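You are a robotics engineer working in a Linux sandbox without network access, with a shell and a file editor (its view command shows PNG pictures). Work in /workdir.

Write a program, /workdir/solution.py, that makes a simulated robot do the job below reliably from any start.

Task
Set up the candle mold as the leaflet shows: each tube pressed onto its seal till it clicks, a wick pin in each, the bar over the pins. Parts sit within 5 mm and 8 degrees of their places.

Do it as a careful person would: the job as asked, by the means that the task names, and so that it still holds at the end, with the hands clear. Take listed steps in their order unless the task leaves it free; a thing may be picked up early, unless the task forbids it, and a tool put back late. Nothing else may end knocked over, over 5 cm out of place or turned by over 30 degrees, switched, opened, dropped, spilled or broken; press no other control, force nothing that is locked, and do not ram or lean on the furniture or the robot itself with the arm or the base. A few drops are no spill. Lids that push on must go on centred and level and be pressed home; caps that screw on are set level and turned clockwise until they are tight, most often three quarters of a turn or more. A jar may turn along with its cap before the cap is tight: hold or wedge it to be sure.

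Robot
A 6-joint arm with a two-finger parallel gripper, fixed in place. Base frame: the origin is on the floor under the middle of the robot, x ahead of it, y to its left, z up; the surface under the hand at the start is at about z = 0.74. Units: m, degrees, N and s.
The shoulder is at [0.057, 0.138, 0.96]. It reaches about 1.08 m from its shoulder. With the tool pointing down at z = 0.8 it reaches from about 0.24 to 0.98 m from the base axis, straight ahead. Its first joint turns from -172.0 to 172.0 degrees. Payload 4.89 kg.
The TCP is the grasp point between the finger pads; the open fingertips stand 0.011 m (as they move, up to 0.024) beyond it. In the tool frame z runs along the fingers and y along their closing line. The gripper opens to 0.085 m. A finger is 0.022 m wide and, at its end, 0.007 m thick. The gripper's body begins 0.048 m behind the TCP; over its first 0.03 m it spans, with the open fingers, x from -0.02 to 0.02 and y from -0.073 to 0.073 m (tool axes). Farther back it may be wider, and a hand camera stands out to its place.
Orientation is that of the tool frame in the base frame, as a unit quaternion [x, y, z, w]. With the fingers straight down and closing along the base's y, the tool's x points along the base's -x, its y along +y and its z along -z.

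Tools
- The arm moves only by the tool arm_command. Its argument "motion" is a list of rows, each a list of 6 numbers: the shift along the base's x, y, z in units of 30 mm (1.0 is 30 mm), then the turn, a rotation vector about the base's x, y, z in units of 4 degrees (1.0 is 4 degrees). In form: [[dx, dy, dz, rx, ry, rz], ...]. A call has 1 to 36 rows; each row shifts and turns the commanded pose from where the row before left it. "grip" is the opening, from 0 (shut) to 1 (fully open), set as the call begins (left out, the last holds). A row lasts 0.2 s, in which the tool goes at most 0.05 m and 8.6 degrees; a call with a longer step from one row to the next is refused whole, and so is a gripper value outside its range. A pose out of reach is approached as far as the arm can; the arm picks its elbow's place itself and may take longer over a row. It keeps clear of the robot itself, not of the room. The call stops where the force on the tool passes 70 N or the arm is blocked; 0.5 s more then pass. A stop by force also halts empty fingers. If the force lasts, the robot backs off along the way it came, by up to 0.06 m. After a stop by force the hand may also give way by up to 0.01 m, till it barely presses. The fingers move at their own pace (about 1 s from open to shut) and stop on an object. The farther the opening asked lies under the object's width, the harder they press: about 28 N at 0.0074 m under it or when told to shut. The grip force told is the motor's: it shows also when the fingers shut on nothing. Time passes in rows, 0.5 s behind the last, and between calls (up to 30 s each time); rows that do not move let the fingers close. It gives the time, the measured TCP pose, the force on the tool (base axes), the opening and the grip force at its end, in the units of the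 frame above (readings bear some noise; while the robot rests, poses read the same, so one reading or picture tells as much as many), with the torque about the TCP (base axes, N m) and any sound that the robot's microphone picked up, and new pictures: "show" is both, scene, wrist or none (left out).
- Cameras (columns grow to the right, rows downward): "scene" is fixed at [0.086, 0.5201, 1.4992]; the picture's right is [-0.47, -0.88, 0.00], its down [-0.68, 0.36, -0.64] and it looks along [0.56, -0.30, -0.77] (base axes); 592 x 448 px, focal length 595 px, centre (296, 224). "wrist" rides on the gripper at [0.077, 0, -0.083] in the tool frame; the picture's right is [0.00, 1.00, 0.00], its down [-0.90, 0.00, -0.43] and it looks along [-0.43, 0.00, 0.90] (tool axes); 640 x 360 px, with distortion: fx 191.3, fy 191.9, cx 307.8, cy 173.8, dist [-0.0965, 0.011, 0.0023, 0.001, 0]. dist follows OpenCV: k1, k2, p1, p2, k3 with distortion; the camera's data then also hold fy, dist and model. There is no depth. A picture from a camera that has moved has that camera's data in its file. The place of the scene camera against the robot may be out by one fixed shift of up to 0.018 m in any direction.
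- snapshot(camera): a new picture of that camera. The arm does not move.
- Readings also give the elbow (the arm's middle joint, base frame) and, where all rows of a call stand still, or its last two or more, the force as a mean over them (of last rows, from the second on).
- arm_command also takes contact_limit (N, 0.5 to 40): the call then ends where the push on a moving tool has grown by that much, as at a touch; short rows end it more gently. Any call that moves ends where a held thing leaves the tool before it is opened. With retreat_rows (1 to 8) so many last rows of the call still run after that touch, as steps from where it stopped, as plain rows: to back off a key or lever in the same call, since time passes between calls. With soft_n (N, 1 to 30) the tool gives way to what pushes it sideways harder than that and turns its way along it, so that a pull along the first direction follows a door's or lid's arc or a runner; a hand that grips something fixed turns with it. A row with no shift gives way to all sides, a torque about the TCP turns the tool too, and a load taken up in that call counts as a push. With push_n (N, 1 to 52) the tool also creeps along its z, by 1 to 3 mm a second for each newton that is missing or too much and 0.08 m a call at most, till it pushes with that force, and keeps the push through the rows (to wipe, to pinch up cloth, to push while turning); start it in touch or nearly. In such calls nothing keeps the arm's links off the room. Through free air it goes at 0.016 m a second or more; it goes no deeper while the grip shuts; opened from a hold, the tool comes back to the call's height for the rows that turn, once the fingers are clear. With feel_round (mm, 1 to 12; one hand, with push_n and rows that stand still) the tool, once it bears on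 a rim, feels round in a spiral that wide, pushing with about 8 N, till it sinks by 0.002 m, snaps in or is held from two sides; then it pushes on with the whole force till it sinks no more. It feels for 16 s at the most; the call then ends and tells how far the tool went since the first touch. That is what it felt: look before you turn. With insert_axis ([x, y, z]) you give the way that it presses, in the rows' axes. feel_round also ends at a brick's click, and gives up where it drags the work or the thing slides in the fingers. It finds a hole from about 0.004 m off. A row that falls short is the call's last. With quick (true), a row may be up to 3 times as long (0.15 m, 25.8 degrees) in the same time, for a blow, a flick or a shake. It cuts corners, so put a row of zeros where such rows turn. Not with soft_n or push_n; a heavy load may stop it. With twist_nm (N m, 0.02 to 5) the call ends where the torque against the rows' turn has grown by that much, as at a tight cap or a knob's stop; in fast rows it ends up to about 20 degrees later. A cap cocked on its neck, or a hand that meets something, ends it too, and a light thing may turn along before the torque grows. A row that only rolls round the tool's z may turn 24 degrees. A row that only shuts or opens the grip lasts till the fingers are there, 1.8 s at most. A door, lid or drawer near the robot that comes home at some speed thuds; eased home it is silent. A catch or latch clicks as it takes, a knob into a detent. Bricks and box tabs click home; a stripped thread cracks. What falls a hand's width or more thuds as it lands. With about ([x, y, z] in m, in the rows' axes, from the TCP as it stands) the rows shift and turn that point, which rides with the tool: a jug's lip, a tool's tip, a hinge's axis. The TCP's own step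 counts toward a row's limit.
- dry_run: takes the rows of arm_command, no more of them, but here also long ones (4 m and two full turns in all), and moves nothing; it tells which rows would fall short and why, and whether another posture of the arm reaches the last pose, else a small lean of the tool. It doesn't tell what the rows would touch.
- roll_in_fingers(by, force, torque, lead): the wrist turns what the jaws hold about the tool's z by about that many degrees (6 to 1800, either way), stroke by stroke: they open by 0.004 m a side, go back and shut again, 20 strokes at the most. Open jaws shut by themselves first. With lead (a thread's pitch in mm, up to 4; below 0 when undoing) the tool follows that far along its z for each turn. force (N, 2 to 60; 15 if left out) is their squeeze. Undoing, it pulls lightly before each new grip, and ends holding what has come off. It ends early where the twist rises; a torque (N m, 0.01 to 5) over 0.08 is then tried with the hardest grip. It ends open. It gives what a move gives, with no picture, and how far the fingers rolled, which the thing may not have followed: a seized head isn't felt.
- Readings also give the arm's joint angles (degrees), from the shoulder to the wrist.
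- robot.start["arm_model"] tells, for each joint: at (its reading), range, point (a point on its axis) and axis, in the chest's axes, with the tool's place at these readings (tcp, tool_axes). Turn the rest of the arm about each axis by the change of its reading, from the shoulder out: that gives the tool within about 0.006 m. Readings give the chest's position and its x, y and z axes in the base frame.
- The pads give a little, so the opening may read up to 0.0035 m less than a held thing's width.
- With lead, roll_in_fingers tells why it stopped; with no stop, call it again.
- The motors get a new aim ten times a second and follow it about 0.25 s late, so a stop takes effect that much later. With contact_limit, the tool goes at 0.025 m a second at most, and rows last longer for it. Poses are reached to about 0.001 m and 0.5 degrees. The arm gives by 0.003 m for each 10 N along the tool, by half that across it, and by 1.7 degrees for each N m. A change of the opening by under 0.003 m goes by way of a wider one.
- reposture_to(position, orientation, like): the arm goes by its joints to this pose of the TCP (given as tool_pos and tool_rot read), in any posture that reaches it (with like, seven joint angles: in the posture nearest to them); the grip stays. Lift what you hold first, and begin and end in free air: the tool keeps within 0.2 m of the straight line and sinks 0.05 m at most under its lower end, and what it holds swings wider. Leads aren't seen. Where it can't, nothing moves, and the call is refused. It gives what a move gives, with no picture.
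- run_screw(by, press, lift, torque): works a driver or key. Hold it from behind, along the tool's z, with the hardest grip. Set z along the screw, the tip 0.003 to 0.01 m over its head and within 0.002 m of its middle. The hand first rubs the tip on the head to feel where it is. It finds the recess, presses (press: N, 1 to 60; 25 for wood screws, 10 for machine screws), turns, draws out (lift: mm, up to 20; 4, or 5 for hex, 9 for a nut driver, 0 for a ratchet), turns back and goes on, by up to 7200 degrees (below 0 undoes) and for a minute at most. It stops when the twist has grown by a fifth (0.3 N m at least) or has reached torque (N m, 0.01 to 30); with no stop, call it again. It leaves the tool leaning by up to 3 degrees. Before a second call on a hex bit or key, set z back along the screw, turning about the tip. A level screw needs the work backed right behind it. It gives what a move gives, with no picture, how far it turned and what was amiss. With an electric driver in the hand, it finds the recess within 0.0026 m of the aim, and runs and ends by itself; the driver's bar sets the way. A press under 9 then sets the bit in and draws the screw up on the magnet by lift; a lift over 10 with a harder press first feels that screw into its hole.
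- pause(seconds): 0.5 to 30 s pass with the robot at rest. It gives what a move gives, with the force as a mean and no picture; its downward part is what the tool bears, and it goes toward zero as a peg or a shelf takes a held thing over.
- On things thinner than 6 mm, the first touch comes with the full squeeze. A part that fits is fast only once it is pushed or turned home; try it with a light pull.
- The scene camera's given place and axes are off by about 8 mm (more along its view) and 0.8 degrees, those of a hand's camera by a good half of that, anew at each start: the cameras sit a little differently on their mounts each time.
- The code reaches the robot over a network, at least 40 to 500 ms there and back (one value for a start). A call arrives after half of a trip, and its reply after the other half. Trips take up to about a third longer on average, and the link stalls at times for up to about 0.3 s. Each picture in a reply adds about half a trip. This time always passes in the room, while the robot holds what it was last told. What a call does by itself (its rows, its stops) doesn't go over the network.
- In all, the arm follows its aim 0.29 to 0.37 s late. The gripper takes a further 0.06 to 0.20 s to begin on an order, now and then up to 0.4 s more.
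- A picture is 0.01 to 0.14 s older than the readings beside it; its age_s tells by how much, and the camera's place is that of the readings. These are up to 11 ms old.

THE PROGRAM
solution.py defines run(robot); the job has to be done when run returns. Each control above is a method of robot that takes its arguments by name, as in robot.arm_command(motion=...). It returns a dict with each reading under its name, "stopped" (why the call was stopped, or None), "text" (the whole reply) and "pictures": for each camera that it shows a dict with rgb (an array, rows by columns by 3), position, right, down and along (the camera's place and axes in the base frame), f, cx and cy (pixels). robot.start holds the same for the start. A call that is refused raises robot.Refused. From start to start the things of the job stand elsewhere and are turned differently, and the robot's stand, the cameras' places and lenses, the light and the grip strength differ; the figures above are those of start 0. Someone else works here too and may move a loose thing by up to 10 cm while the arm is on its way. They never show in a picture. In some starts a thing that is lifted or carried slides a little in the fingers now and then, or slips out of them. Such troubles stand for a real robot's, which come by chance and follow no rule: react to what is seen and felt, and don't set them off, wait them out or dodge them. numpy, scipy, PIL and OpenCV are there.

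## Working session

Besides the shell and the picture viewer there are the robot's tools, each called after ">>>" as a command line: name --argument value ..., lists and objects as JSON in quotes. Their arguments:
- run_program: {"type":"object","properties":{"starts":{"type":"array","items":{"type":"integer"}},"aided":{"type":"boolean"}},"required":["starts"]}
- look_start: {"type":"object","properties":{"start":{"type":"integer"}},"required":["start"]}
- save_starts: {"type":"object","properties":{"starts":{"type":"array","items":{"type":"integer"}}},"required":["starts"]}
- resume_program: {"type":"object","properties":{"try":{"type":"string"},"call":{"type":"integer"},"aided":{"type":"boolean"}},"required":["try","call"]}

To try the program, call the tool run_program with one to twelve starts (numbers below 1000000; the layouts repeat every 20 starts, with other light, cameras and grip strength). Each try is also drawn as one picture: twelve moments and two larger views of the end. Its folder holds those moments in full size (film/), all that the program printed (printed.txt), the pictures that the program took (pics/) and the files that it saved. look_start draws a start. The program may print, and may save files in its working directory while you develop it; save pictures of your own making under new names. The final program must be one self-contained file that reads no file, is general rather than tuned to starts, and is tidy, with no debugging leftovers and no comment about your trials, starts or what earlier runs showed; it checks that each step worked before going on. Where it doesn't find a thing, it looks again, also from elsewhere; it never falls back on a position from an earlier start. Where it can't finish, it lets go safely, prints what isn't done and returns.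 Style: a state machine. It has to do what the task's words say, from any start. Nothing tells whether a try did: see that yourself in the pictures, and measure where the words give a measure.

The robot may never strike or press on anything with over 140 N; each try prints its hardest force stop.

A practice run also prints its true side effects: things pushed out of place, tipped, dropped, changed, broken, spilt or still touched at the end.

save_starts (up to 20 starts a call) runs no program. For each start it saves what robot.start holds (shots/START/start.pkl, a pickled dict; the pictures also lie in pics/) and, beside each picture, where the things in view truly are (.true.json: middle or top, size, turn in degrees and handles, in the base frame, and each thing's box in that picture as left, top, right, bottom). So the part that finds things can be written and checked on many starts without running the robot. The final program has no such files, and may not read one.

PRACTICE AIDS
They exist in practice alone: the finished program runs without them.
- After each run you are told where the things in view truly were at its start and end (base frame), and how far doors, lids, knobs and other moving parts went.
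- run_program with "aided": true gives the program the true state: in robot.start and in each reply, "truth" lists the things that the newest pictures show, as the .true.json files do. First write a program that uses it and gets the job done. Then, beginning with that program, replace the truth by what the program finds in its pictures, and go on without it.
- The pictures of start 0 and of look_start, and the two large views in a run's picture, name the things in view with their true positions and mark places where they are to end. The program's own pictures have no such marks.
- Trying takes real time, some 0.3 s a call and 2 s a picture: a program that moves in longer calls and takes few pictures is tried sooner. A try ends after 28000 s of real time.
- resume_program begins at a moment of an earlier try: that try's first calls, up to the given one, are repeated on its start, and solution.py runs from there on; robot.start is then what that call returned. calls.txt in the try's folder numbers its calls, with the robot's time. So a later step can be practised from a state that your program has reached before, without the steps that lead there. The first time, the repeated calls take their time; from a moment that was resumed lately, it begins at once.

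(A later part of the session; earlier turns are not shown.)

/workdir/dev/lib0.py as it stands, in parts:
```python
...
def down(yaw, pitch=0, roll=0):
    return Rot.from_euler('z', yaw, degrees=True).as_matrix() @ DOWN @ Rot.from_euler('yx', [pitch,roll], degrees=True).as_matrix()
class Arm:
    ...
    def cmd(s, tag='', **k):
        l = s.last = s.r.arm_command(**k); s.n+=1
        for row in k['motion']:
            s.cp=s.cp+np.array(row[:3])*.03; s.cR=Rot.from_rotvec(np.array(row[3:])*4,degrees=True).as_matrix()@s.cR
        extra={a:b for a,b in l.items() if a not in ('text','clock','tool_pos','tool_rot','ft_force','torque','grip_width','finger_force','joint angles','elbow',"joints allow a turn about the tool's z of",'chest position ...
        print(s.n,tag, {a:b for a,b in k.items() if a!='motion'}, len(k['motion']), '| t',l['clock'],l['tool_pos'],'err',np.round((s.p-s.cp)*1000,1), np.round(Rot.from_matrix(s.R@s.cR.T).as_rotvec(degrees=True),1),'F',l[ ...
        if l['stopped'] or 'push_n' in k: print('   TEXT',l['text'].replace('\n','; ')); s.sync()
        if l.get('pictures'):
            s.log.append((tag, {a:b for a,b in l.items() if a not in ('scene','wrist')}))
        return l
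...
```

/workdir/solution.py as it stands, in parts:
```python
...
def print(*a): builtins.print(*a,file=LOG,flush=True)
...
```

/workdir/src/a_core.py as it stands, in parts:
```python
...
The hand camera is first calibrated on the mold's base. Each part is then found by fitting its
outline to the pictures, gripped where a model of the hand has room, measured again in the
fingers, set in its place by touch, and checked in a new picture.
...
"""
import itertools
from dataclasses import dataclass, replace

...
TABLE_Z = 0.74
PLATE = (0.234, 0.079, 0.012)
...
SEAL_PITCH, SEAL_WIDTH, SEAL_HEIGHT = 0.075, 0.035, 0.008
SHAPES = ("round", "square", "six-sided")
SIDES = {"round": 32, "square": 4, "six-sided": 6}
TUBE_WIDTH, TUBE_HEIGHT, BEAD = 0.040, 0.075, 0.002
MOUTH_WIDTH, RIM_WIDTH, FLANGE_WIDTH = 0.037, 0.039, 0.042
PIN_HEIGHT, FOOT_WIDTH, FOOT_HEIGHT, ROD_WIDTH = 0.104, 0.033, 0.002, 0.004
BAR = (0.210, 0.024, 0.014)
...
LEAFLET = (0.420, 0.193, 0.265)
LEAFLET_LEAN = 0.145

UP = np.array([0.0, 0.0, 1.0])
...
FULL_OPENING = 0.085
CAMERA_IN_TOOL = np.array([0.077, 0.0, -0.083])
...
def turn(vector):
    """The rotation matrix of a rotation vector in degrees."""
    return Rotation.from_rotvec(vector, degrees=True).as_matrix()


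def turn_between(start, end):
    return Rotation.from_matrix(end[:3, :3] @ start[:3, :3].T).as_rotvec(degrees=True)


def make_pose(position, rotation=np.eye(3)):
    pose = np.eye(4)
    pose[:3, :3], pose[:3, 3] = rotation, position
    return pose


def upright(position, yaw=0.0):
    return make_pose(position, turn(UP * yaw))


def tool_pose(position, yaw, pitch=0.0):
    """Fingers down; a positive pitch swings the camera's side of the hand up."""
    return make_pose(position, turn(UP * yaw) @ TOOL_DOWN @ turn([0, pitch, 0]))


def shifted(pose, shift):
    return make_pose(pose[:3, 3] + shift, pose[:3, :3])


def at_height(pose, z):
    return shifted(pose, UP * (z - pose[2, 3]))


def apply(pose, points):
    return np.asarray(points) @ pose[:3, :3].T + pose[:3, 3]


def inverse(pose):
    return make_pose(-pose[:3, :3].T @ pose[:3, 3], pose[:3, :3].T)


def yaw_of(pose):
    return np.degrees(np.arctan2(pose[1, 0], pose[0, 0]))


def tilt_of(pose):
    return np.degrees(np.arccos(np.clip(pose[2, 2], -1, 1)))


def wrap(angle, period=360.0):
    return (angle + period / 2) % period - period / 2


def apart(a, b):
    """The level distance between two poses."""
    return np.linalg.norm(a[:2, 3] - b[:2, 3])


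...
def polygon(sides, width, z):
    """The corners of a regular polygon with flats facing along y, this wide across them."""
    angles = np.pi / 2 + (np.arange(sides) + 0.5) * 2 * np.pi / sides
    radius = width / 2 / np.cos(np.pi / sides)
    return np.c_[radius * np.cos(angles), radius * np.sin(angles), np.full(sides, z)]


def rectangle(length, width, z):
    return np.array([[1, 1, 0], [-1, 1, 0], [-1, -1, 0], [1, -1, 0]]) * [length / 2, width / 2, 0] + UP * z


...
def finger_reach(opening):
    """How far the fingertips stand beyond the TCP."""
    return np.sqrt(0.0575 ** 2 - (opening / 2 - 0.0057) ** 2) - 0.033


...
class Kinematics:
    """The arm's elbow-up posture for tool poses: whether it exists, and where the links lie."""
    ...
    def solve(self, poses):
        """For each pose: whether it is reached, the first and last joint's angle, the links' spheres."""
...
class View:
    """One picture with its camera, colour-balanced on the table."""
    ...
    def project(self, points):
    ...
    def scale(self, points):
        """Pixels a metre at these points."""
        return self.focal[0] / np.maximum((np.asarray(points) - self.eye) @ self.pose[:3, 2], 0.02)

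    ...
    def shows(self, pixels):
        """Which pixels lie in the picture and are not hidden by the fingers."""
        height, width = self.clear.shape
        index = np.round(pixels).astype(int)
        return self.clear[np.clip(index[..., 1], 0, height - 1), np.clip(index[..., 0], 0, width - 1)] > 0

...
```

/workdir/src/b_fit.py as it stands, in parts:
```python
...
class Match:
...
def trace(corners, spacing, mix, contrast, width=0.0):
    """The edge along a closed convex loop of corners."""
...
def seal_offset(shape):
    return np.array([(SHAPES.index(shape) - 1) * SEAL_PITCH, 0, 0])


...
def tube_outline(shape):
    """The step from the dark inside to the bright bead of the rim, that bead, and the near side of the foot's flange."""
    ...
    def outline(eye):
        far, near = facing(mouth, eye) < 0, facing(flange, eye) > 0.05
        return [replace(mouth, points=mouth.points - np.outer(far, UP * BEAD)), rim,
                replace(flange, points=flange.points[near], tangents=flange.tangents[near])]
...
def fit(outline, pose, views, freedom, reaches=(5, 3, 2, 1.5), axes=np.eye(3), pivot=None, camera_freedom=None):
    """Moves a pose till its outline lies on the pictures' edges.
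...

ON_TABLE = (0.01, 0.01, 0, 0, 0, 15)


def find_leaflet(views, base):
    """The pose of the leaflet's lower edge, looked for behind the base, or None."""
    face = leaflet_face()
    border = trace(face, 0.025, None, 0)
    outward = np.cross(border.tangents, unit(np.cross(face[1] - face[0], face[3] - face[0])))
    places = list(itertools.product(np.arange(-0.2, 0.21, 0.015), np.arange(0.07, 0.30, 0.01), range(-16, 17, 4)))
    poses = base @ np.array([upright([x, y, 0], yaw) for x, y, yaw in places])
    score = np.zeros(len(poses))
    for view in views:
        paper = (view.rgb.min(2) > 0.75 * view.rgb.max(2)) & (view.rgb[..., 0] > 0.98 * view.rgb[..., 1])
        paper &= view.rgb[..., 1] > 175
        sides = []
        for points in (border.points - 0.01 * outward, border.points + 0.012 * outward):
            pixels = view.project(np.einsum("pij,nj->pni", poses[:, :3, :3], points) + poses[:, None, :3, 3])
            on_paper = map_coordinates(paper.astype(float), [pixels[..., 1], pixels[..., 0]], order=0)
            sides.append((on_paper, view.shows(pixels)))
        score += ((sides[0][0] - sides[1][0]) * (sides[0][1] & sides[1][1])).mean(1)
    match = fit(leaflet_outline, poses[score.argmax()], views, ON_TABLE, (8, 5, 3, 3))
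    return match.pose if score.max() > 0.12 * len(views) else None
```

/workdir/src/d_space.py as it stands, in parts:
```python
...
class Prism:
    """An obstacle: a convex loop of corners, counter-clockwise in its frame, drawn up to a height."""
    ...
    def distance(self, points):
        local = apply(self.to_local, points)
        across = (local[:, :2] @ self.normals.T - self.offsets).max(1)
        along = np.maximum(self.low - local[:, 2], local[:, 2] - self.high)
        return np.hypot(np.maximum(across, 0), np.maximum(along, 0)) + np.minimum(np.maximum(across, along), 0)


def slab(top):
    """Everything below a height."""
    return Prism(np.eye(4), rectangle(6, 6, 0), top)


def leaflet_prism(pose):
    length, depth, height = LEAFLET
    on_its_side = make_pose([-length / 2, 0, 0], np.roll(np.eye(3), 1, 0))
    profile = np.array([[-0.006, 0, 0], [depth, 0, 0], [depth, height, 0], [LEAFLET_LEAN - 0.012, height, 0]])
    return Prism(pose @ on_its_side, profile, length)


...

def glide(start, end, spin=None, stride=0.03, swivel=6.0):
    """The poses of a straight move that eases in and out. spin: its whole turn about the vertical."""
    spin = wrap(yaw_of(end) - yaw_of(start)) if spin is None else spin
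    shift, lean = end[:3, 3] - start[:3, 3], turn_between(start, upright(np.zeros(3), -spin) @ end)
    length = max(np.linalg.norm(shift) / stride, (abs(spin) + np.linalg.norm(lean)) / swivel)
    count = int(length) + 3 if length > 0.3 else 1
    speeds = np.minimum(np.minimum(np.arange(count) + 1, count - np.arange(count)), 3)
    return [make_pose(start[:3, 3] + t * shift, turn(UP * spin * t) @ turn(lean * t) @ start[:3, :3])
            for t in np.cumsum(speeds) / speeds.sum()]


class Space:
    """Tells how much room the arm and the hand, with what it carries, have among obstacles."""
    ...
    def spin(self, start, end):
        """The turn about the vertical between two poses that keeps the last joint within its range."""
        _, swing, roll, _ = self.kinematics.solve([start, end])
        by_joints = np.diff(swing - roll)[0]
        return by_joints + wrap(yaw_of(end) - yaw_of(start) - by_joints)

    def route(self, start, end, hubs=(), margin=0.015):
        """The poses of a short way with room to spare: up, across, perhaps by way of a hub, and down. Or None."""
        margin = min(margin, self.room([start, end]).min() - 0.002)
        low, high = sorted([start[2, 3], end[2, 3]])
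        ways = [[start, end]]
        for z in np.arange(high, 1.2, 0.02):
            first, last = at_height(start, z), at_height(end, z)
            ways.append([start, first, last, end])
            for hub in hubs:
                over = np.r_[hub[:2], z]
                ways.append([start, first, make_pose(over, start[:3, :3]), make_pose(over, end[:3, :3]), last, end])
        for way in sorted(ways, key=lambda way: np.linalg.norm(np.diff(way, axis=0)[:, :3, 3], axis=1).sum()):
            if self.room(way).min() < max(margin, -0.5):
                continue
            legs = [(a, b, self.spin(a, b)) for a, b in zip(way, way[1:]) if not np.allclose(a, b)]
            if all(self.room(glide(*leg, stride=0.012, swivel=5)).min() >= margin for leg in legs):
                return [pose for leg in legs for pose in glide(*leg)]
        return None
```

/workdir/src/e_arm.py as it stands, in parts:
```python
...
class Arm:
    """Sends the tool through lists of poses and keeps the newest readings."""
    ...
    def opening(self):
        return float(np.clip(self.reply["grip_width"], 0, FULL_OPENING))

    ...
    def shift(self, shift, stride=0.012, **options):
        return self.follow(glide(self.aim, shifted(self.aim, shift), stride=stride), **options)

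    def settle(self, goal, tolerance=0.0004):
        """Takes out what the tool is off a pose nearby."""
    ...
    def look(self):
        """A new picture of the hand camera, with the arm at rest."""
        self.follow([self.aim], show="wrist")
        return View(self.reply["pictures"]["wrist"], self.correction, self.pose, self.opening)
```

View /workdir/v/a.png

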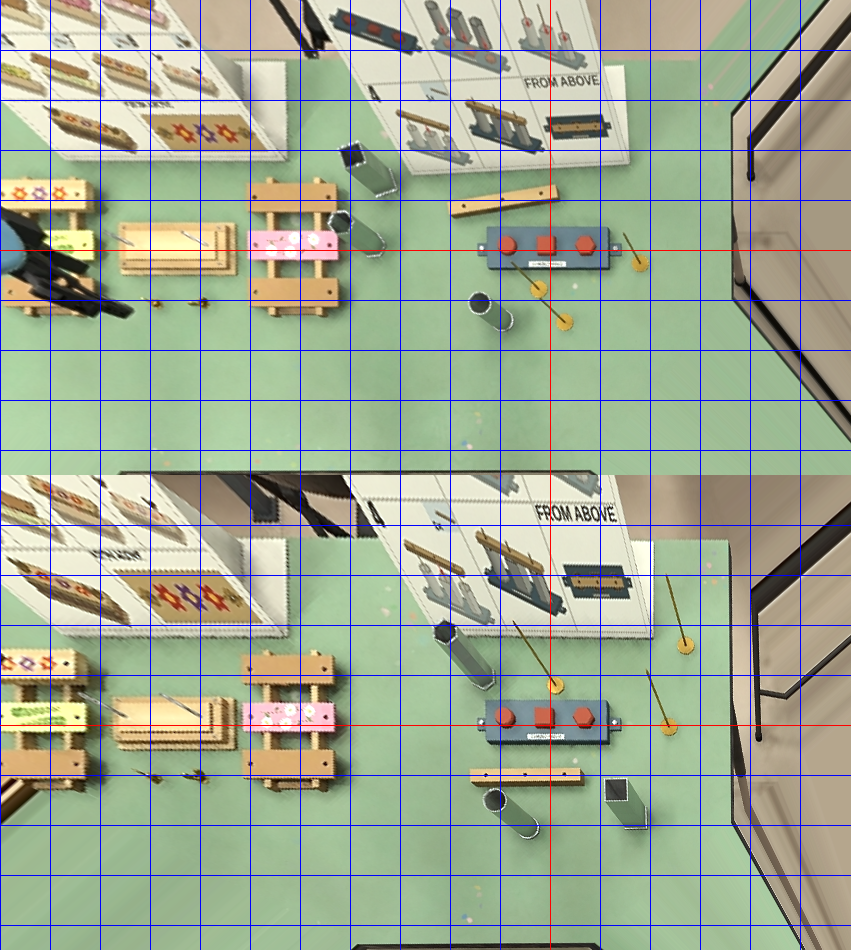

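```bash
cd /workdir; python - <<'E'
s=open('src/a_core.py').read()
s=s.replace("LEAFLET_LEAN = 0.145","LEAFLET_LEAN = 0.140").replace("import itertools\n","import enum\nimport itertools\n")
open('src/a_core.py','w').write(s)
s=open('src/b_fit.py').read()
s=s.replace('''

ON_TABLE = (0.01, 0.01, 0, 0, 0, 15)
''','').replace("views, ON_TABLE, (8, 5, 3, 3))","views, (0.01, 0.01, 0, 0, 0, 5), (8, 5, 3, 3))")
open('src/b_fit.py','w').write(s)
E
cat > src/c_find.py <<'E'


# ---------------------------------------------------------------- the parts

@dataclass(eq=False)
class Kind:
    """A kind of part. period: the turn after which it looks the same, 0 for any turn.

    loops: its convex pieces as (corners, height). sure: the shares of its first two edges that must show.
    """
    name: str
    outline: object
    loops: list
    period: float
    width: float
    height: float
    sure: tuple


TUBES = [Kind(f"{shape} tube", tube_outline(shape), [(polygon(min(SIDES[shape], 12), FLANGE_WIDTH, 0), TUBE_HEIGHT)],
              period, TUBE_WIDTH, TUBE_HEIGHT, (0.55, 0.55)) for shape, period in zip(SHAPES, (0, 90, 60))]
PIN = Kind("wick pin", pin_outline, [(polygon(8, FOOT_WIDTH, 0), FOOT_HEIGHT), (polygon(6, ROD_WIDTH, 0), PIN_HEIGHT)],
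           0, ROD_WIDTH, PIN_HEIGHT, (0.45, 0.45))
WICK_BAR = Kind("wick bar", bar_outline, [(rectangle(*BAR[:2], 0), BAR[2])], 180, BAR[1], BAR[2], (0.6, 0.4))


@dataclass(eq=False)
class Part:
    kind: Kind
    pose: np.ndarray
    quality: float = 1.0


def is_sure(kind, match):
    return match.seen[0] > 0.25 and (match.found[:2] > kind.sure).all()


def likely_places(kind, views, frame, extent, count):
    """Upright poses around a frame where the kind's first edge lies on steps of colour in the pictures."""
    cell = 0.002
    edge = kind.outline(UP)[0]
    xs, ys = (np.arange(-half, half, cell) for half in extent)
    points = apply(frame, np.stack(np.broadcast_arrays(xs, ys[:, None], edge.points[0, 2]), -1))
    slopes, weights = np.zeros((2, len(ys), len(xs)), np.float32), np.zeros((len(ys), len(xs)), np.float32)
    for view in views:
        pixels = view.project(points).astype(np.float32)
        level = cv2.remap(view.rgb @ np.float32(edge.mix), pixels, None, cv2.INTER_LINEAR)
        slope = np.array(np.gradient(cv2.GaussianBlur(level, (0, 0), 0.7)))[::-1]
        weight = view.shows(pixels) * np.clip(view.scale(points) / 250 - 0.7, 0, 1)
        slopes += weight * slope / (np.hypot(*slope) + 0.5 * edge.contrast)
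        weights += weight
    slopes /= np.maximum(weights, 0.5)
    size = int(np.linalg.norm(edge.points[:, :2], axis=1).max() / cell) + 3
    yaws = np.arange(0, kind.period or 1, 150 / size)
    scores = np.zeros((len(yaws), len(ys), len(xs)), np.float32)
    for score, yaw in zip(scores, yaws):
        spots = np.round(edge.points @ turn(UP * yaw).T / cell).astype(int) + size
        inward = np.cross(UP, edge.tangents) @ turn(UP * yaw).T
        for slope, component in zip(slopes, inward.T):
            kernel = np.zeros((2 * size + 1, 2 * size + 1), np.float32)
            np.add.at(kernel, (spots[:, 1], spots[:, 0]), component / len(spots))
            score += cv2.filter2D(slope, -1, kernel, borderType=cv2.BORDER_CONSTANT)
    best, best_yaw = scores.max(0), yaws[scores.argmax(0)]
    peaks = np.argwhere((best == maximum_filter(best, 15)) & (best > 0.3))
    peaks = sorted(peaks, key=lambda peak: -best[tuple(peak)])[:count]
    return [frame @ upright([xs[j], ys[i], 0], best_yaw[i, j]) for i, j in peaks]


def fit_standing(kind, pose, views):
    return fit(kind.outline, pose, views, (0.005, 0.005, 0, 0, 0, 8 if kind.period else 0), (4, 2.5, 1.5))


def find_standing(kinds, views, frame, extent, may_stand):
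    """The parts that stand upright around a frame, the best fitting first, no two in one place."""
    offers = []
    for kind in kinds:
        for pose in filter(may_stand, likely_places(kind, views, frame, extent, 9 if kind is PIN else 4)):
            match = fit_standing(kind, pose, views)
            if is_sure(kind, match):
                offers.append(Part(kind, match.pose, match.found[:2].mean()))
    parts = []
    for offer in sorted(offers, key=lambda offer: -offer.quality):
        alike = sum(part.kind is offer.kind for part in parts)
        if alike < (3 if offer.kind is PIN else 1) and all(apart(part.pose, offer.pose) > 0.02 for part in parts):
            parts.append(offer)
    return parts


def fit_held(kind, hold, view):
    """Where a part sits in the fingers now, given where it sat before. Both are poses in the tool frame.

    Between flat pads it can only slide along them and swing about their closing line.
    """
    def attempt(x, z, swing, freedom, reaches):
        guess = view.tool @ make_pose([x, 0, z], turn([0, swing, 0])) @ hold
        return fit(kind.outline, guess, [view], freedom, reaches, view.tool[:3, :3], view.tool[:3, 3])

    def quality(match):
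        return (match.found * match.seen).mean()

    kept = attempt(0, 0, 0, (0.0005, 0.0005, 0.0005, 0.3, 1.0, 0.5), (2.5, 1.5, 1.5))
    if not (is_sure(kind, kept) and kept.found.mean() > 0.8):
        guesses = itertools.product((-0.004, 0, 0.004), (0, 0.006, 0.012), (-14, -7, 0, 7, 14))
        slid = max((attempt(*guess, (0.004, 0.0005, 0.004, 0.3, 5, 0.5), (8, 5, 3, 1.5)) for guess in guesses), key=quality)
        kept = slid if quality(slid) > quality(kept) + 0.05 else kept
    return inverse(view.tool) @ kept.pose if is_sure(kind, kept) else None
E
python - <<'E'
s=open('/workdir/src/d_space.py').read()
a=s.index("def leaflet_prism"); b=s.index("def glide")
s=s[:a]+'''def leaflet_prism(pose, left, right):
    """The leaflet's wedge, drawn out between two places along its lower edge."""
    _, depth, height = LEAFLET
    profile = np.array([[-0.005, 0, 0], [depth, 0, 0], [depth, height + 0.004, 0], [LEAFLET_LEAN - 0.005, height + 0.004, 0]])
    return Prism(pose @ make_pose([left, 0, 0], np.roll(np.eye(3), 1, 0)), profile, right - left)


def prisms_of(part):
    return [Prism(part.pose, corners, height) for corners, height in part.kind.loops]


def spheres_of(kind, hold):
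    """Spheres in the tool frame that fill a held part."""
    cell = 0.009
    centres = []
    for corners, height in kind.loops:
        ring = trace(corners * max(1 - cell / np.linalg.norm(corners[:, 1], np.inf) / 2, 0.1), cell, None, 0).points
        centres += [ring + UP * z for z in np.linspace(cell / 2, max(height - cell / 2, cell / 2), int(height / 0.015) + 1)]
        centres.append(ring / 2 + UP * cell / 2)
    centres = apply(hold, np.vstack(centres))
    return np.c_[centres, np.full(len(centres), 0.6 * cell)]


'''+s[b:]
a=s.index("    def route")
s=s[:a]+'''    def passes(self, start, end, margin):
        """Whether a straight move keeps the margin. Going up or down it may be as tight as at its lower end."""
        room = self.room([start, *glide(start, end, self.spin(start, end), stride=0.012, swivel=5)])
        if apart(start, end) < 0.004 and np.linalg.norm(turn_between(start, end)) < 3:
            margin = min(margin, room[0 if start[2, 3] < end[2, 3] else -1] - 0.003)
        return room.min() >= max(margin, -0.5)

    def route(self, start, end, hubs=(), stride=0.03):
        """The poses of a short way with room to spare: up, across, perhaps by way of a hub, and down. Or None."""
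        ways = [[start, end]]
        for z in np.arange(max(start[2, 3], end[2, 3]), 1.2, 0.015):
            first, last = at_height(start, z), at_height(end, z)
            ways.append([start, first, last, end])
            for over in (np.r_[hub[:2], z] for hub in hubs):
                ways.append([start, first, make_pose(over, start[:3, :3]), make_pose(over, end[:3, :3]), last, end])
        ways.sort(key=lambda way: np.linalg.norm(np.diff(way, axis=0)[:, :3, 3], axis=1).sum())
        for margin, way in itertools.product((0.016, 0.009, 0.004), ways):
            legs = [(a, b) for a, b in zip(way, way[1:]) if not np.allclose(a, b)]
            if all(self.passes(a, b, margin) for a, b in sorted(legs, key=lambda leg: -apart(*leg))):
                return [pose for a, b in legs for pose in glide(a, b, self.spin(a, b), stride)] + [end]
        return None
'''
open('/workdir/src/d_space.py','w').write(s)
E
cat > src/f_job.py <<'E'


# ---------------------------------------------------------------- the job

WORK_AREA = (0.46, 0.34)
FINGER_PLAY = 0.018
TRIES = 6


class State(enum.Enum):
    FIND_BASE = enum.auto()
    CALIBRATE = enum.auto()
    CHOOSE = enum.auto()
    SEARCH = enum.auto()
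    APPROACH = enum.auto()
    GRIP = enum.auto()
    CARRY = enum.auto()
    SEAT = enum.auto()
    RELEASE = enum.auto()
    RECOVER = enum.auto()
    INSPECT = enum.auto()
    GIVE_UP = enum.auto()
    END = enum.auto()


@dataclass(eq=False)
class Step(Part):
    """A part in the place where it belongs."""
    words: str = ""
    stage: int = 0
    done: bool = False
    tries: int = 0


def grips_for(kind):
    """Tool poses in a part's frame that grip it from above, each with a cost."""
    for pitch in (0, 12, -12, 24, -24, 36, -36):
        if kind is not WICK_BAR:
            yield abs(pitch) / 24, tool_pose(UP * (kind.height - (0.005 if kind is PIN else 0.010)), 0, pitch)
        elif pitch > -30:
            fingers = tool_pose(np.zeros(3), 0, pitch)[:3, :3]
            tip = fingers[:, 2] * finger_reach(kind.width)
            for along in (0, 0.04, -0.04, 0.085, -0.085):
                position = np.array([along, 0, 0.003 + 0.011 * abs(fingers[2, 0])]) - tip
                yield abs(pitch) / 12 + abs(along) / 0.04, make_pose(position, fingers)


def crowding(room):
    return np.where(room > 0.002, (np.maximum(0.022 - room, 0) / 0.006) ** 2, np.inf)


class Job:
    """The state machine. Each state is a method that returns the next state."""

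    def __init__(self, robot):
        self.robot, self.arm, self.kinematics = robot, Arm(robot), Kinematics(robot.start)
        self.base, self.views = None, []
        self.fixed, self.hubs = [slab(TABLE_Z + LEAFLET[2])], []
        self.steps, self.loose = [], []
        self.step = self.part = self.hold = None
        self.searches = 0

    def run(self):
        state = State.FIND_BASE
        while state is not State.END:
            state = getattr(self, state.name.lower())()

    # ------------------------------------------------------------ moving and looking

    def space(self, opening, without=(), hold=None):
        """The room among the known things, for the hand alone or with the part held like this."""
        parts = [part for part in self.loose + [step for step in self.steps if step.done] if part not in without]
        obstacles = self.fixed + [prism for part in parts for prism in prisms_of(part)]
        return Space(self.kinematics, obstacles, opening, *([] if hold is None else [spheres_of(self.part.kind, hold)]))

    def airspace(self):
        """The room for the empty, open hand above all parts, wherever they may have been moved."""
        space = self.space(FULL_OPENING)
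        space.obstacles.append(slab(TABLE_Z + PIN_HEIGHT))
        return space

    def fly(self, goal):
        way = self.airspace().route(self.arm.aim, goal, self.hubs)
        return way is not None and self.arm.follow(way, grip=1.0)

    def look_at(self, point, height, yaw, pitch=0.0):
        """A picture of a point from about this height above it, as a list that is empty where there is no way."""
        rotation = tool_pose(np.zeros(3), yaw, pitch)[:3, :3]
        sight = rotation @ [-0.2, 0, 1]
        best = point + sight * height / sight[2] - rotation @ CAMERA_IN_TOOL
        shifts = np.arange(-0.24, 0.25, 0.04)
        offers = sorted(itertools.product(shifts, shifts, (0, 0.03, 0.06, 0.12), (0, -25, 25)),
                        key=lambda offer: np.linalg.norm(np.multiply(offer, (1, 1, 2, 0.002))))
        space = self.airspace()
        poses = (tool_pose(best + offer[:3], yaw + offer[3], pitch) for offer in offers)
        for pose in itertools.islice((pose for pose in poses if space.room(pose)[0] > 0.025), 3):
            if self.fly(pose):
                return [self.arm.look()]
        return []

    def bearing(self, point):
        """The tool's yaw over a point that leaves the last joint in the middle of its range."""
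        return self.kinematics.solve(tool_pose(point, 0))[1][0]

    def overview(self, places, height, about=0.0):
        """Pictures of places in the base's frame, with their long side along the base."""
        yaw = self.bearing(self.base[:3, 3])
        yaw += wrap(yaw_of(self.base) + 90 - yaw, 180) + about
        return [view for x, y in places for view in self.look_at(apply(self.base, [x, y, 0]), height, yaw)]

    def may_stand(self, pose):
        """Whether a loose part can stand here: off the base and the leaflet."""
        return all(prism.distance(apply(pose, [UP * 0.005]))[0] > 0.004 for prism in self.fixed)

    def notice(self, views, centre, extent):
        """Finds the loose parts around a centre and brings the list of them up to date. Gives those that it saw."""
        kinds = {step.kind: None for step in self.steps if not step.done}
        frame = make_pose([*centre[:2], self.base[2, 3]], self.base[:3, :3])
        seen = find_standing(kinds, views, frame, extent, self.may_stand)
        unseen = list(self.loose)
        for part in sorted(seen, key=lambda part: min([apart(part.pose, old.pose) for old in self.loose], default=0)):
            alike = [old for old in unseen if old.kind is part.kind]
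            old = min(alike, key=lambda old: apart(old.pose, part.pose), default=None)
            wanted = sum(step.kind is part.kind and not step.done for step in self.steps)
            complete = sum(other.kind is part.kind for other in self.loose) >= wanted
            if old is not None and (complete or apart(old.pose, part.pose) < 0.03):
                old.pose = part.pose
                unseen.remove(old)
            elif not complete:
                self.loose.append(part)
        return [part for part in self.loose if part not in unseen]

    # ------------------------------------------------------------ planning

    def best_turn(self, kind, pose, grip, space, rise):
        """Of the tool poses that grip a part at this pose alike, the cost and pose of the roomiest to come down to."""
        turns = np.arange(0, 360, kind.period or 15)
        tools = np.array([pose @ upright(np.zeros(3), angle) @ grip for angle in turns])
        room = np.min([space.room([shifted(tool, UP * z) for tool in tools]) for z in np.arange(0, rise + 0.02, 0.02)], 0)
        roll, roll_now = self.kinematics.solve(tools)[2], self.kinematics.solve(self.arm.aim)[2]
        costs = crowding(room) + np.abs(roll - roll_now) / 400
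        return costs.min(), tools[costs.argmin()]

    def pick_turn(self, part, grip):
        rise = self.base[2, 3] + PIN_HEIGHT + 0.035 - (part.pose @ grip)[2, 3]
        return self.best_turn(part.kind, part.pose, grip, self.space(part.kind.width + FINGER_PLAY, [part]), rise)

    def place_turn(self, part, step, grip):
        below = [other for other in self.steps if other.stage == 0 < step.stage]
        space = self.space(part.kind.width + FINGER_PLAY, [part, *below])
        return self.best_turn(part.kind, step.pose, grip, space, self.lead_in(step))

    def lead_in(self, step):
        """How far above its place a part is clear of what it goes on or in."""
        return (SEAL_HEIGHT, TUBE_HEIGHT - SEAL_HEIGHT, SEAL_HEIGHT + PIN_HEIGHT - TUBE_HEIGHT)[step.stage]

    def plan(self, part, step):
        """The cost and the tool pose of the best grip for taking a part to a step's place."""
        best = np.inf, None
        for cost, grip in sorted(grips_for(part.kind), key=lambda offer: offer[0]):
            if cost < best[0]:
                at_part, tool = self.pick_turn(part, grip)
                if cost + at_part < best[0]:
                    best = min(best, (cost + at_part + self.place_turn(part, step, grip)[0], tool), key=lambda b: b[0])
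        return best

    # ------------------------------------------------------------ states

    def find_base(self):
        """Gets the base into the hand camera's picture, from above everything on the table."""
        hint = find_base(View(self.robot.start["pictures"]["scene"]))
        self.arm.shift(UP * max(TABLE_Z + LEAFLET[2] + 0.045 - self.arm.pose[2, 3], 0))
        points = [] if hint is None else [hint[:3, 3]]
        points += [turn(UP * angle) @ [0.65, 0, TABLE_Z] for angle in (0, 30, 60, 90, -30, -60, -90)]
        for point in points:
            for view in self.look_at(point, 0.40, self.bearing(point)):
                self.base = find_base(view)
                if self.base is not None:
                    self.views = [view]
                    return State.CALIBRATE
        return self.fail("the mold's base was not found")

    def mark_leaflet(self, slack):
        """Takes the leaflet, the base, and the leaflet's row outside the work area as the fixed obstacles."""
        leaflet = find_leaflet(self.views, self.base)
        if leaflet is None:
            leaflet, slack = self.base @ upright([0, 0.12, 0]), 0.1
        half, row = LEAFLET[0] / 2 + slack, self.base @ upright([0, 0.15, 0])
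        self.fixed = [leaflet_prism(leaflet, -half, half), leaflet_prism(row, -1, -0.48), leaflet_prism(row, 0.48, 1),
                      Prism(self.base, rectangle(PLATE[0] + 0.04, PLATE[1], 0), PLATE[2]),
                      Prism(self.base, rectangle(2 * SEAL_PITCH + SEAL_WIDTH, SEAL_WIDTH, PLATE[2]), SEAL_HEIGHT)]
        self.hubs = [apply(self.base, [x, -0.12, 0]) for x in (0, -0.15, 0.15)]

    def calibrate(self):
        """Fits the base and the hand camera's true place to pictures from all round, then finds the parts in them."""
        self.views += self.overview([(-0.2, -0.03), (0.2, -0.03)], 0.40)
        self.mark_leaflet(0.06)
        middle = self.base[:3, 3]
        for about, pitch in ((-125, 0), (-75, 20), (-25, -20), (25, 20), (75, -20), (125, 0)):
            self.views += self.look_at(middle, 0.25, self.bearing(middle) + about, pitch)
        match = fit(base_outline, self.base, self.views, (0.02, 0.02, 0.01, 0, 0, 5), (14, 10, 6, 4, 2, 1.5, 1.5),
                    camera_freedom=(0.006, 0.006, 0.006, 0.5, 0.5, 0.5))
        if match.found[:3].min() < 0.8 or len(self.views) < 6:
            self.searches += 1
            return State.FIND_BASE if self.searches < 3 else self.fail("the base's pictures do not agree")
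        self.base, self.arm.correction, self.searches = match.pose, match.correction, 0
        self.mark_leaflet(0.004)
        seals = [self.base @ upright(seal_offset(shape) + UP * PLATE[2]) for shape in SHAPES]
        self.steps = [Step(kind, seal, words=f"the {kind.name} on its seal") for kind, seal in zip(TUBES, seals)]
        self.steps += [Step(PIN, shifted(seal, UP * SEAL_HEIGHT), words=f"a wick pin in the {kind.name}", stage=1)
                       for kind, seal in zip(TUBES, seals)]
        self.steps.append(Step(WICK_BAR, shifted(seals[1], UP * TUBE_HEIGHT), words="the bar over the pins", stage=2))
        self.notice(self.views, middle, WORK_AREA)
        return State.CHOOSE

    def choose(self):
        """Takes up the step of the first unfinished stage whose part is easiest to get at."""
        waiting = [step for step in self.steps if not step.done]
        if not waiting:
            return State.INSPECT
        due = [step for step in waiting if step.stage == waiting[0].stage]
        if waiting[0].kind is PIN:
            due = due[:1]
        offers = [(self.plan(part, step)[0] + step.tries, part, step)
                  for step in due for part in self.loose if part.kind is step.kind and step.tries < TRIES]
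        cost, self.part, self.step = min(offers, key=lambda offer: offer[0], default=(np.inf, None, None))
        if cost == np.inf:
            return State.SEARCH
        self.step.tries += 1
        self.searches = 0
        return State.APPROACH

    def search(self):
        """Looks over the whole work area again, each time from elsewhere."""
        rounds = (([(-0.2, -0.03), (0, -0.03), (0.2, -0.03)], 0.33, 0),
                  ([(0.25, 0.08), (0.2, -0.18), (-0.2, -0.18), (-0.25, 0.08)], 0.28, 180),
                  ([(-0.3, 0), (-0.1, 0.06), (0.1, 0.06), (0.3, 0), (0, -0.22)], 0.26, 90))
        if self.searches == len(rounds):
            return self.fail("no part for the next step was found that the hand can take")
        views = self.overview(*rounds[self.searches])
        self.searches += 1
        self.notice(views, self.base[:3, 3], WORK_AREA)
        return State.CHOOSE

    def approach(self):
        """Comes over the part and makes sure that it and its neighbours still stand where they were seen."""
        for _ in range(4):
            tool = self.plan(self.part, self.step)[1]
            if tool is None:
                return State.CHOOSE
            hover = at_height(tool, self.base[2, 3] + PIN_HEIGHT + 0.035)
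            if not self.fly(hover):
                return State.RECOVER
            before = [(part, part.pose) for part in self.loose]
            if self.part not in self.notice([self.arm.look()], self.part.pose[:3, 3], (0.16, 0.16)):
                self.loose.remove(self.part)
                return State.SEARCH
            if len(before) == len(self.loose) and all(apart(part.pose, pose) < 0.008 for part, pose in before):
                self.hold = inverse(tool) @ dict(before)[self.part]
                return State.GRIP
        return State.CHOOSE

    def tool_on_part(self):
        """The tool pose that grips the part as planned, turned as near as may be to how the tool stands."""
        kind, pose = self.part.kind, self.part.pose
        off = wrap(yaw_of(self.arm.aim @ self.hold) - yaw_of(pose))
        return pose @ upright(np.zeros(3), off - wrap(off, kind.period) if kind.period else off) @ inverse(self.hold)

    def grip(self):
        """Comes down round the part, looks once more, shuts the fingers and lifts it off the table."""
        arm, kind = self.arm, self.part.kind
        arm.grip(kind.width + FINGER_PLAY)
        tool = self.tool_on_part()
        over = shifted(tool, UP * (self.part.pose[2, 3] + kind.height + 0.032 - tool[2, 3]))
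        if not (arm.follow(glide(arm.aim, over, stride=0.015)) and arm.settle(over, 0.001)):
            return State.RECOVER
        for goal in (over, tool):
            if goal is tool and not arm.follow(glide(arm.aim, self.tool_on_part(), stride=0.005), contact_limit=5):
                return State.RECOVER
            match = fit_standing(kind, self.part.pose, [arm.look()])
            if not is_sure(kind, match) or apart(match.pose, self.part.pose) > 0.005:
                return State.RECOVER
            self.part.pose = match.pose
        if not arm.settle(self.tool_on_part()):
            return State.RECOVER
        arm.grip(0)
        if not self.holding():
            return State.RECOVER
        self.hold = inverse(arm.pose) @ fit_standing(kind, self.part.pose, [arm.look()]).pose
        return State.CARRY if arm.shift(UP * 0.012, stride=0.006) and self.holding() else State.RECOVER

    def holding(self):
        return abs(self.arm.opening - self.part.kind.width) < (0.002 if self.part.kind is PIN else 0.004)

    def measure_hold(self):
        """Looks where the part sits in the fingers, and tells whether it is still there."""
        hold = fit_held(self.part.kind, self.hold, self.arm.look()) if self.holding() else None
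        self.hold = self.hold if hold is None else hold
        return self.holding()

    def carry(self):
        """Takes the part to a little above its place, by a way that has room for the hand and the part."""
        if not self.measure_hold():
            return State.RECOVER
        tool = self.place_turn(self.part, self.step, inverse(self.hold))[1]
        hover = shifted(tool, UP * (self.lead_in(self.step) + 0.022))
        way = self.space(self.part.kind.width, [self.part], self.hold).route(self.arm.aim, hover, self.hubs, 0.025)
        if way is None or not self.arm.follow(way) or not self.holding():
            return State.RECOVER
        self.part.pose = self.step.pose
        return State.SEAT

    def line_up(self, height):
        """Sets the held part this high above its place."""
        self.part.pose = shifted(self.step.pose, UP * height)
        tool = self.tool_on_part()
        return self.arm.follow(glide(self.arm.aim, tool, stride=0.006, swivel=3), contact_limit=4) and self.arm.settle(tool)

    def height_left(self):
        return (self.arm.pose @ self.hold)[2, 3] - self.step.pose[2, 3]

    def lower(self, height, force):
        """Lowers the part toward this height above its place, and tells whether it met something on the way."""
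        return not self.arm.shift(UP * (height - self.height_left()), stride=0.004, contact_limit=force)

    def seat(self):
        """Lines the part up by sight and sets it in by touch; where it lands too high, lifts it and looks again."""
        lead_in = self.lead_in(self.step)
        for _ in range(4):
            for height in (lead_in + 0.014, lead_in + 0.005):
                if not self.measure_hold():
                    return State.RECOVER
                self.line_up(height)
            if self.press_on() if self.step.stage == 0 else self.slide_home(lead_in):
                return State.RELEASE
            if not self.holding():
                break
            self.arm.shift(UP * (lead_in + 0.018 - self.height_left()))
        return State.RECOVER

    def press_on(self):
        """Presses a tube down till it clicks and stands on the plate."""
        self.arm.sounds.clear()
        for force in (12, 28):
            self.lower(-0.012, force)
            if any(self.arm.sounds):
                return self.holding()
        return False

    def slide_home(self, lead_in):
        """Lowers a pin into its tube, or the bar onto the pins, till it rests."""
        for height in (lead_in - 0.012, 0.005):
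            if self.lower(height, 2.5):
                return self.holding() and self.height_left() < 0.018 and self.part.kind is PIN
            self.line_up(height)
        return self.lower(-0.012, 2.5) and self.holding() and self.height_left() < 0.003

    def release(self):
        """Eases off, lets go, rises, and checks in a picture that the part is in its place."""
        arm = self.arm
        arm.shift(UP * (0.002 if self.step.stage == 0 else 0.0005))
        arm.grip(self.part.kind.width + FINGER_PLAY)
        self.rise()
        self.loose.remove(self.part)
        self.step.done = self.is_in_place(self.step, [arm.look()])
        return State.CHOOSE

    def rise(self):
        """Takes the hand straight up till the fingers are above all parts."""
        return self.arm.shift(UP * max(self.base[2, 3] + 0.165 - self.arm.pose[2, 3], 0), stride=0.015)

    def is_in_place(self, step, views):
        match = fit(step.kind.outline, step.pose, views, (0.003, 0.003, 0, 0, 0, 4 if step.kind.period else 0), (4, 2.5, 1.5))
        return True

    def recover(self):
        """After a miss or a loss: frees the hand and looks where the part is now."""
        self.arm.grip(self.part.kind.width + FINGER_PLAY)
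        self.rise()
        self.loose.remove(self.part)
        return State.SEARCH

    def inspect(self):
        self.look_at(self.base[:3, 3], 0.3, self.bearing(self.base[:3, 3]))
        return State.END

    def fail(self, reason):
        print(f"Stopped: {reason}.")
        return State.GIVE_UP

    def give_up(self):
        print("Not done:", "; ".join(step.words for step in self.steps if not step.done) or "the whole job")
        return State.END


def run(robot):
    Job(robot).run()
E
cat > dev/trace.py <<'E'


import pickle as _pickle, time as _time, traceback as _tb
np.set_printoptions(suppress=True, linewidth=200, precision=1)
_LOG = open('log.txt', 'w'); _PICS = []; _J = []
def log(*a): print(*a, file=_LOG, flush=True)
def _ps(p): return '%s y%.1f t%.1f' % (p[:3, 3] * 1000, yaw_of(p), tilt_of(p))
def _fmt(x):
    if isinstance(x, np.ndarray) and x.shape == (4, 4): return _ps(x)
    if isinstance(x, Match): return '%s seen %s found %s' % (_ps(x.pose), (x.seen * 100).round(), (x.found * 100).round())
    if isinstance(x, Kind): return x.name
    if isinstance(x, Part): return x.kind.name + ' ' + _ps(x.pose)
    if isinstance(x, (list, tuple)): return '[' + ', '.join(map(_fmt, x)) + ']'
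    if isinstance(x, View): return 'V'
    if isinstance(x, float): return '%.4f' % x
    return str(x)
def _wrap(cls, name, before=False):
    f = getattr(cls, name)
    def g(self, *a, **k):
        if before:
            j = self; log('== %s t=%s cpu=%.0f' % (name, j.arm.reply['clock'], _time.process_time()), j.step.words if j.step else '')
        r = f(self, *a, **k)
        if not before: log('   %s -> %s' % (name, _fmt(r)))
        return r
    setattr(cls, name, g)
for _s in State:
    if _s is not State.END: _wrap(Job, _s.name.lower(), True)
for _n in ('notice', 'plan', 'is_in_place'): _wrap(Job, _n)
_follow = Arm.follow; _N = [0]
def follow(self, poses, **o):
    r = _follow(self, poses, **o); l = self.reply; _N[0] += (len(poses) + 35) // 36
    if len(poses) > 2 or not r or set(o) - {'show'} or l.get('heard'):
        log('     #%d' % _N[0], len(poses), o, (self.pose[:3, 3] * 1000), 'err', (self.pose - poses[-1])[:3, 3] * 1000, 'F', l['ft_force'], 'g', l['grip_width'], l.get('heard') or '', l['stopped'] or '')
    if l.get('pictures'):
        j = _J[0]
        _PICS.append(dict(reply={a: b for a, b in l.items() if a not in ('scene', 'wrist')}, call=_N[0], correction=self.correction, hold=j.hold, base=j.base, part=j.part and (j.part.kind.name, j.part.pose), where=[f.name for f in _tb.extract_stack()[-7:-2] if f.name not in 'g run']))
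        log('     pic %d #%d' % (len(_PICS) - 1, _N[0]))
        if 'truth' in l and j.part and j.hold is not None:
            T = [t for t in l['truth'] if t['name'].replace(' mold', '') == j.part.kind.name]
            t = min(T, key=lambda t: np.linalg.norm(t['centre'] - self.pose[:3, 3]), default=None)
            if t: log('       true', t['centre'], t['yaw'], t['tilt'], 'in tool', apply(inverse(self.pose), t['centre']) * 1000)
    return r
Arm.follow = follow
_fh = fit_held
def fit_held(kind, hold, view):
    r = _fh(kind, hold, view); c = UP * kind.height / 2
    log('   held', apply(hold, c) * 1000, '->', None if r is None else (apply(r, c) * 1000, turn_between(hold, r)), _fmt(_last[0]).split('seen')[1]); return r
_sure = is_sure; _last = [None]
def is_sure(kind, match):
    _last[0] = match
    if _tb.extract_stack()[-2].name in ('grip', 'is_in_place'): log('   fit', _fmt(match))
    return _sure(kind, match)
def run(robot):
    j = Job(robot); _J.append(j)
    try: j.run()
    finally: _pickle.dump(_PICS, open('pics.pkl', 'wb'))
E
cat > dev/build.sh <<'E'
#!/bin/bash
cd /workdir; cat src/a_core.py src/b_fit.py src/c_find.py src/d_space.py src/e_arm.py src/f_job.py > solution.py
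[ "$1" = final ] || cat dev/trace.py >> solution.py
python -m py_compile solution.py
E
chmod +x dev/build.sh; dev/build.sh
```

```text
(no output)
```

>>> run_program --starts '[0]' --aided true

```text
start 0: the program ran to its end; ended at 765 s after 304 calls; force stops 0; side effects: none; picture: runs/009_start0/film.png
truly, at the start (base frame, m): wick pin middle [0.684, 0.401, 0.792], turned -78.0 degrees; wick pin middle [0.802, 0.098, 0.792], turned 58.0 degrees; wick pin middle [0.641, 0.45, 0.792], turned -137.0 degrees; wick bar middle [0.559, 0.265, 0.747], turned -44.0 degrees; round mold tube middle [0.45, 0.465, 0.777], turned -126.0 degrees; square mold tube middle [0.601, 0.114, 0.777], turned 68.0 degrees; six-sided mold tube middle [0.412, 0.346, 0.777], turned -121.0 degrees
truly, at the end (base frame, m): wick pin middle [0.684, 0.401, 0.792], turned -78.0 degrees; wick pin middle [0.802, 0.098, 0.792], turned 58.0 degrees; wick pin middle [0.641, 0.45, 0.792], turned -137.0 degrees; wick bar middle [0.559, 0.265, 0.747], turned -44.0 degrees; round mold tube middle [0.45, 0.465, 0.777], turned -126.0 degrees; square mold tube middle [0.601, 0.114, 0.777], turned 68.0 degrees; six-sided mold tube middle [0.412, 0.346, 0.777], turned -121.0 degrees
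Stopped: no part for the next step was found that the hand can take.
Not done: the round tube on its seal; the square tube on its seal; the six-sided tube on its seal; a wick pin in the round tube; a wick pin in the square tube; a wick pin in the six-sided tube; the bar over the pins
```

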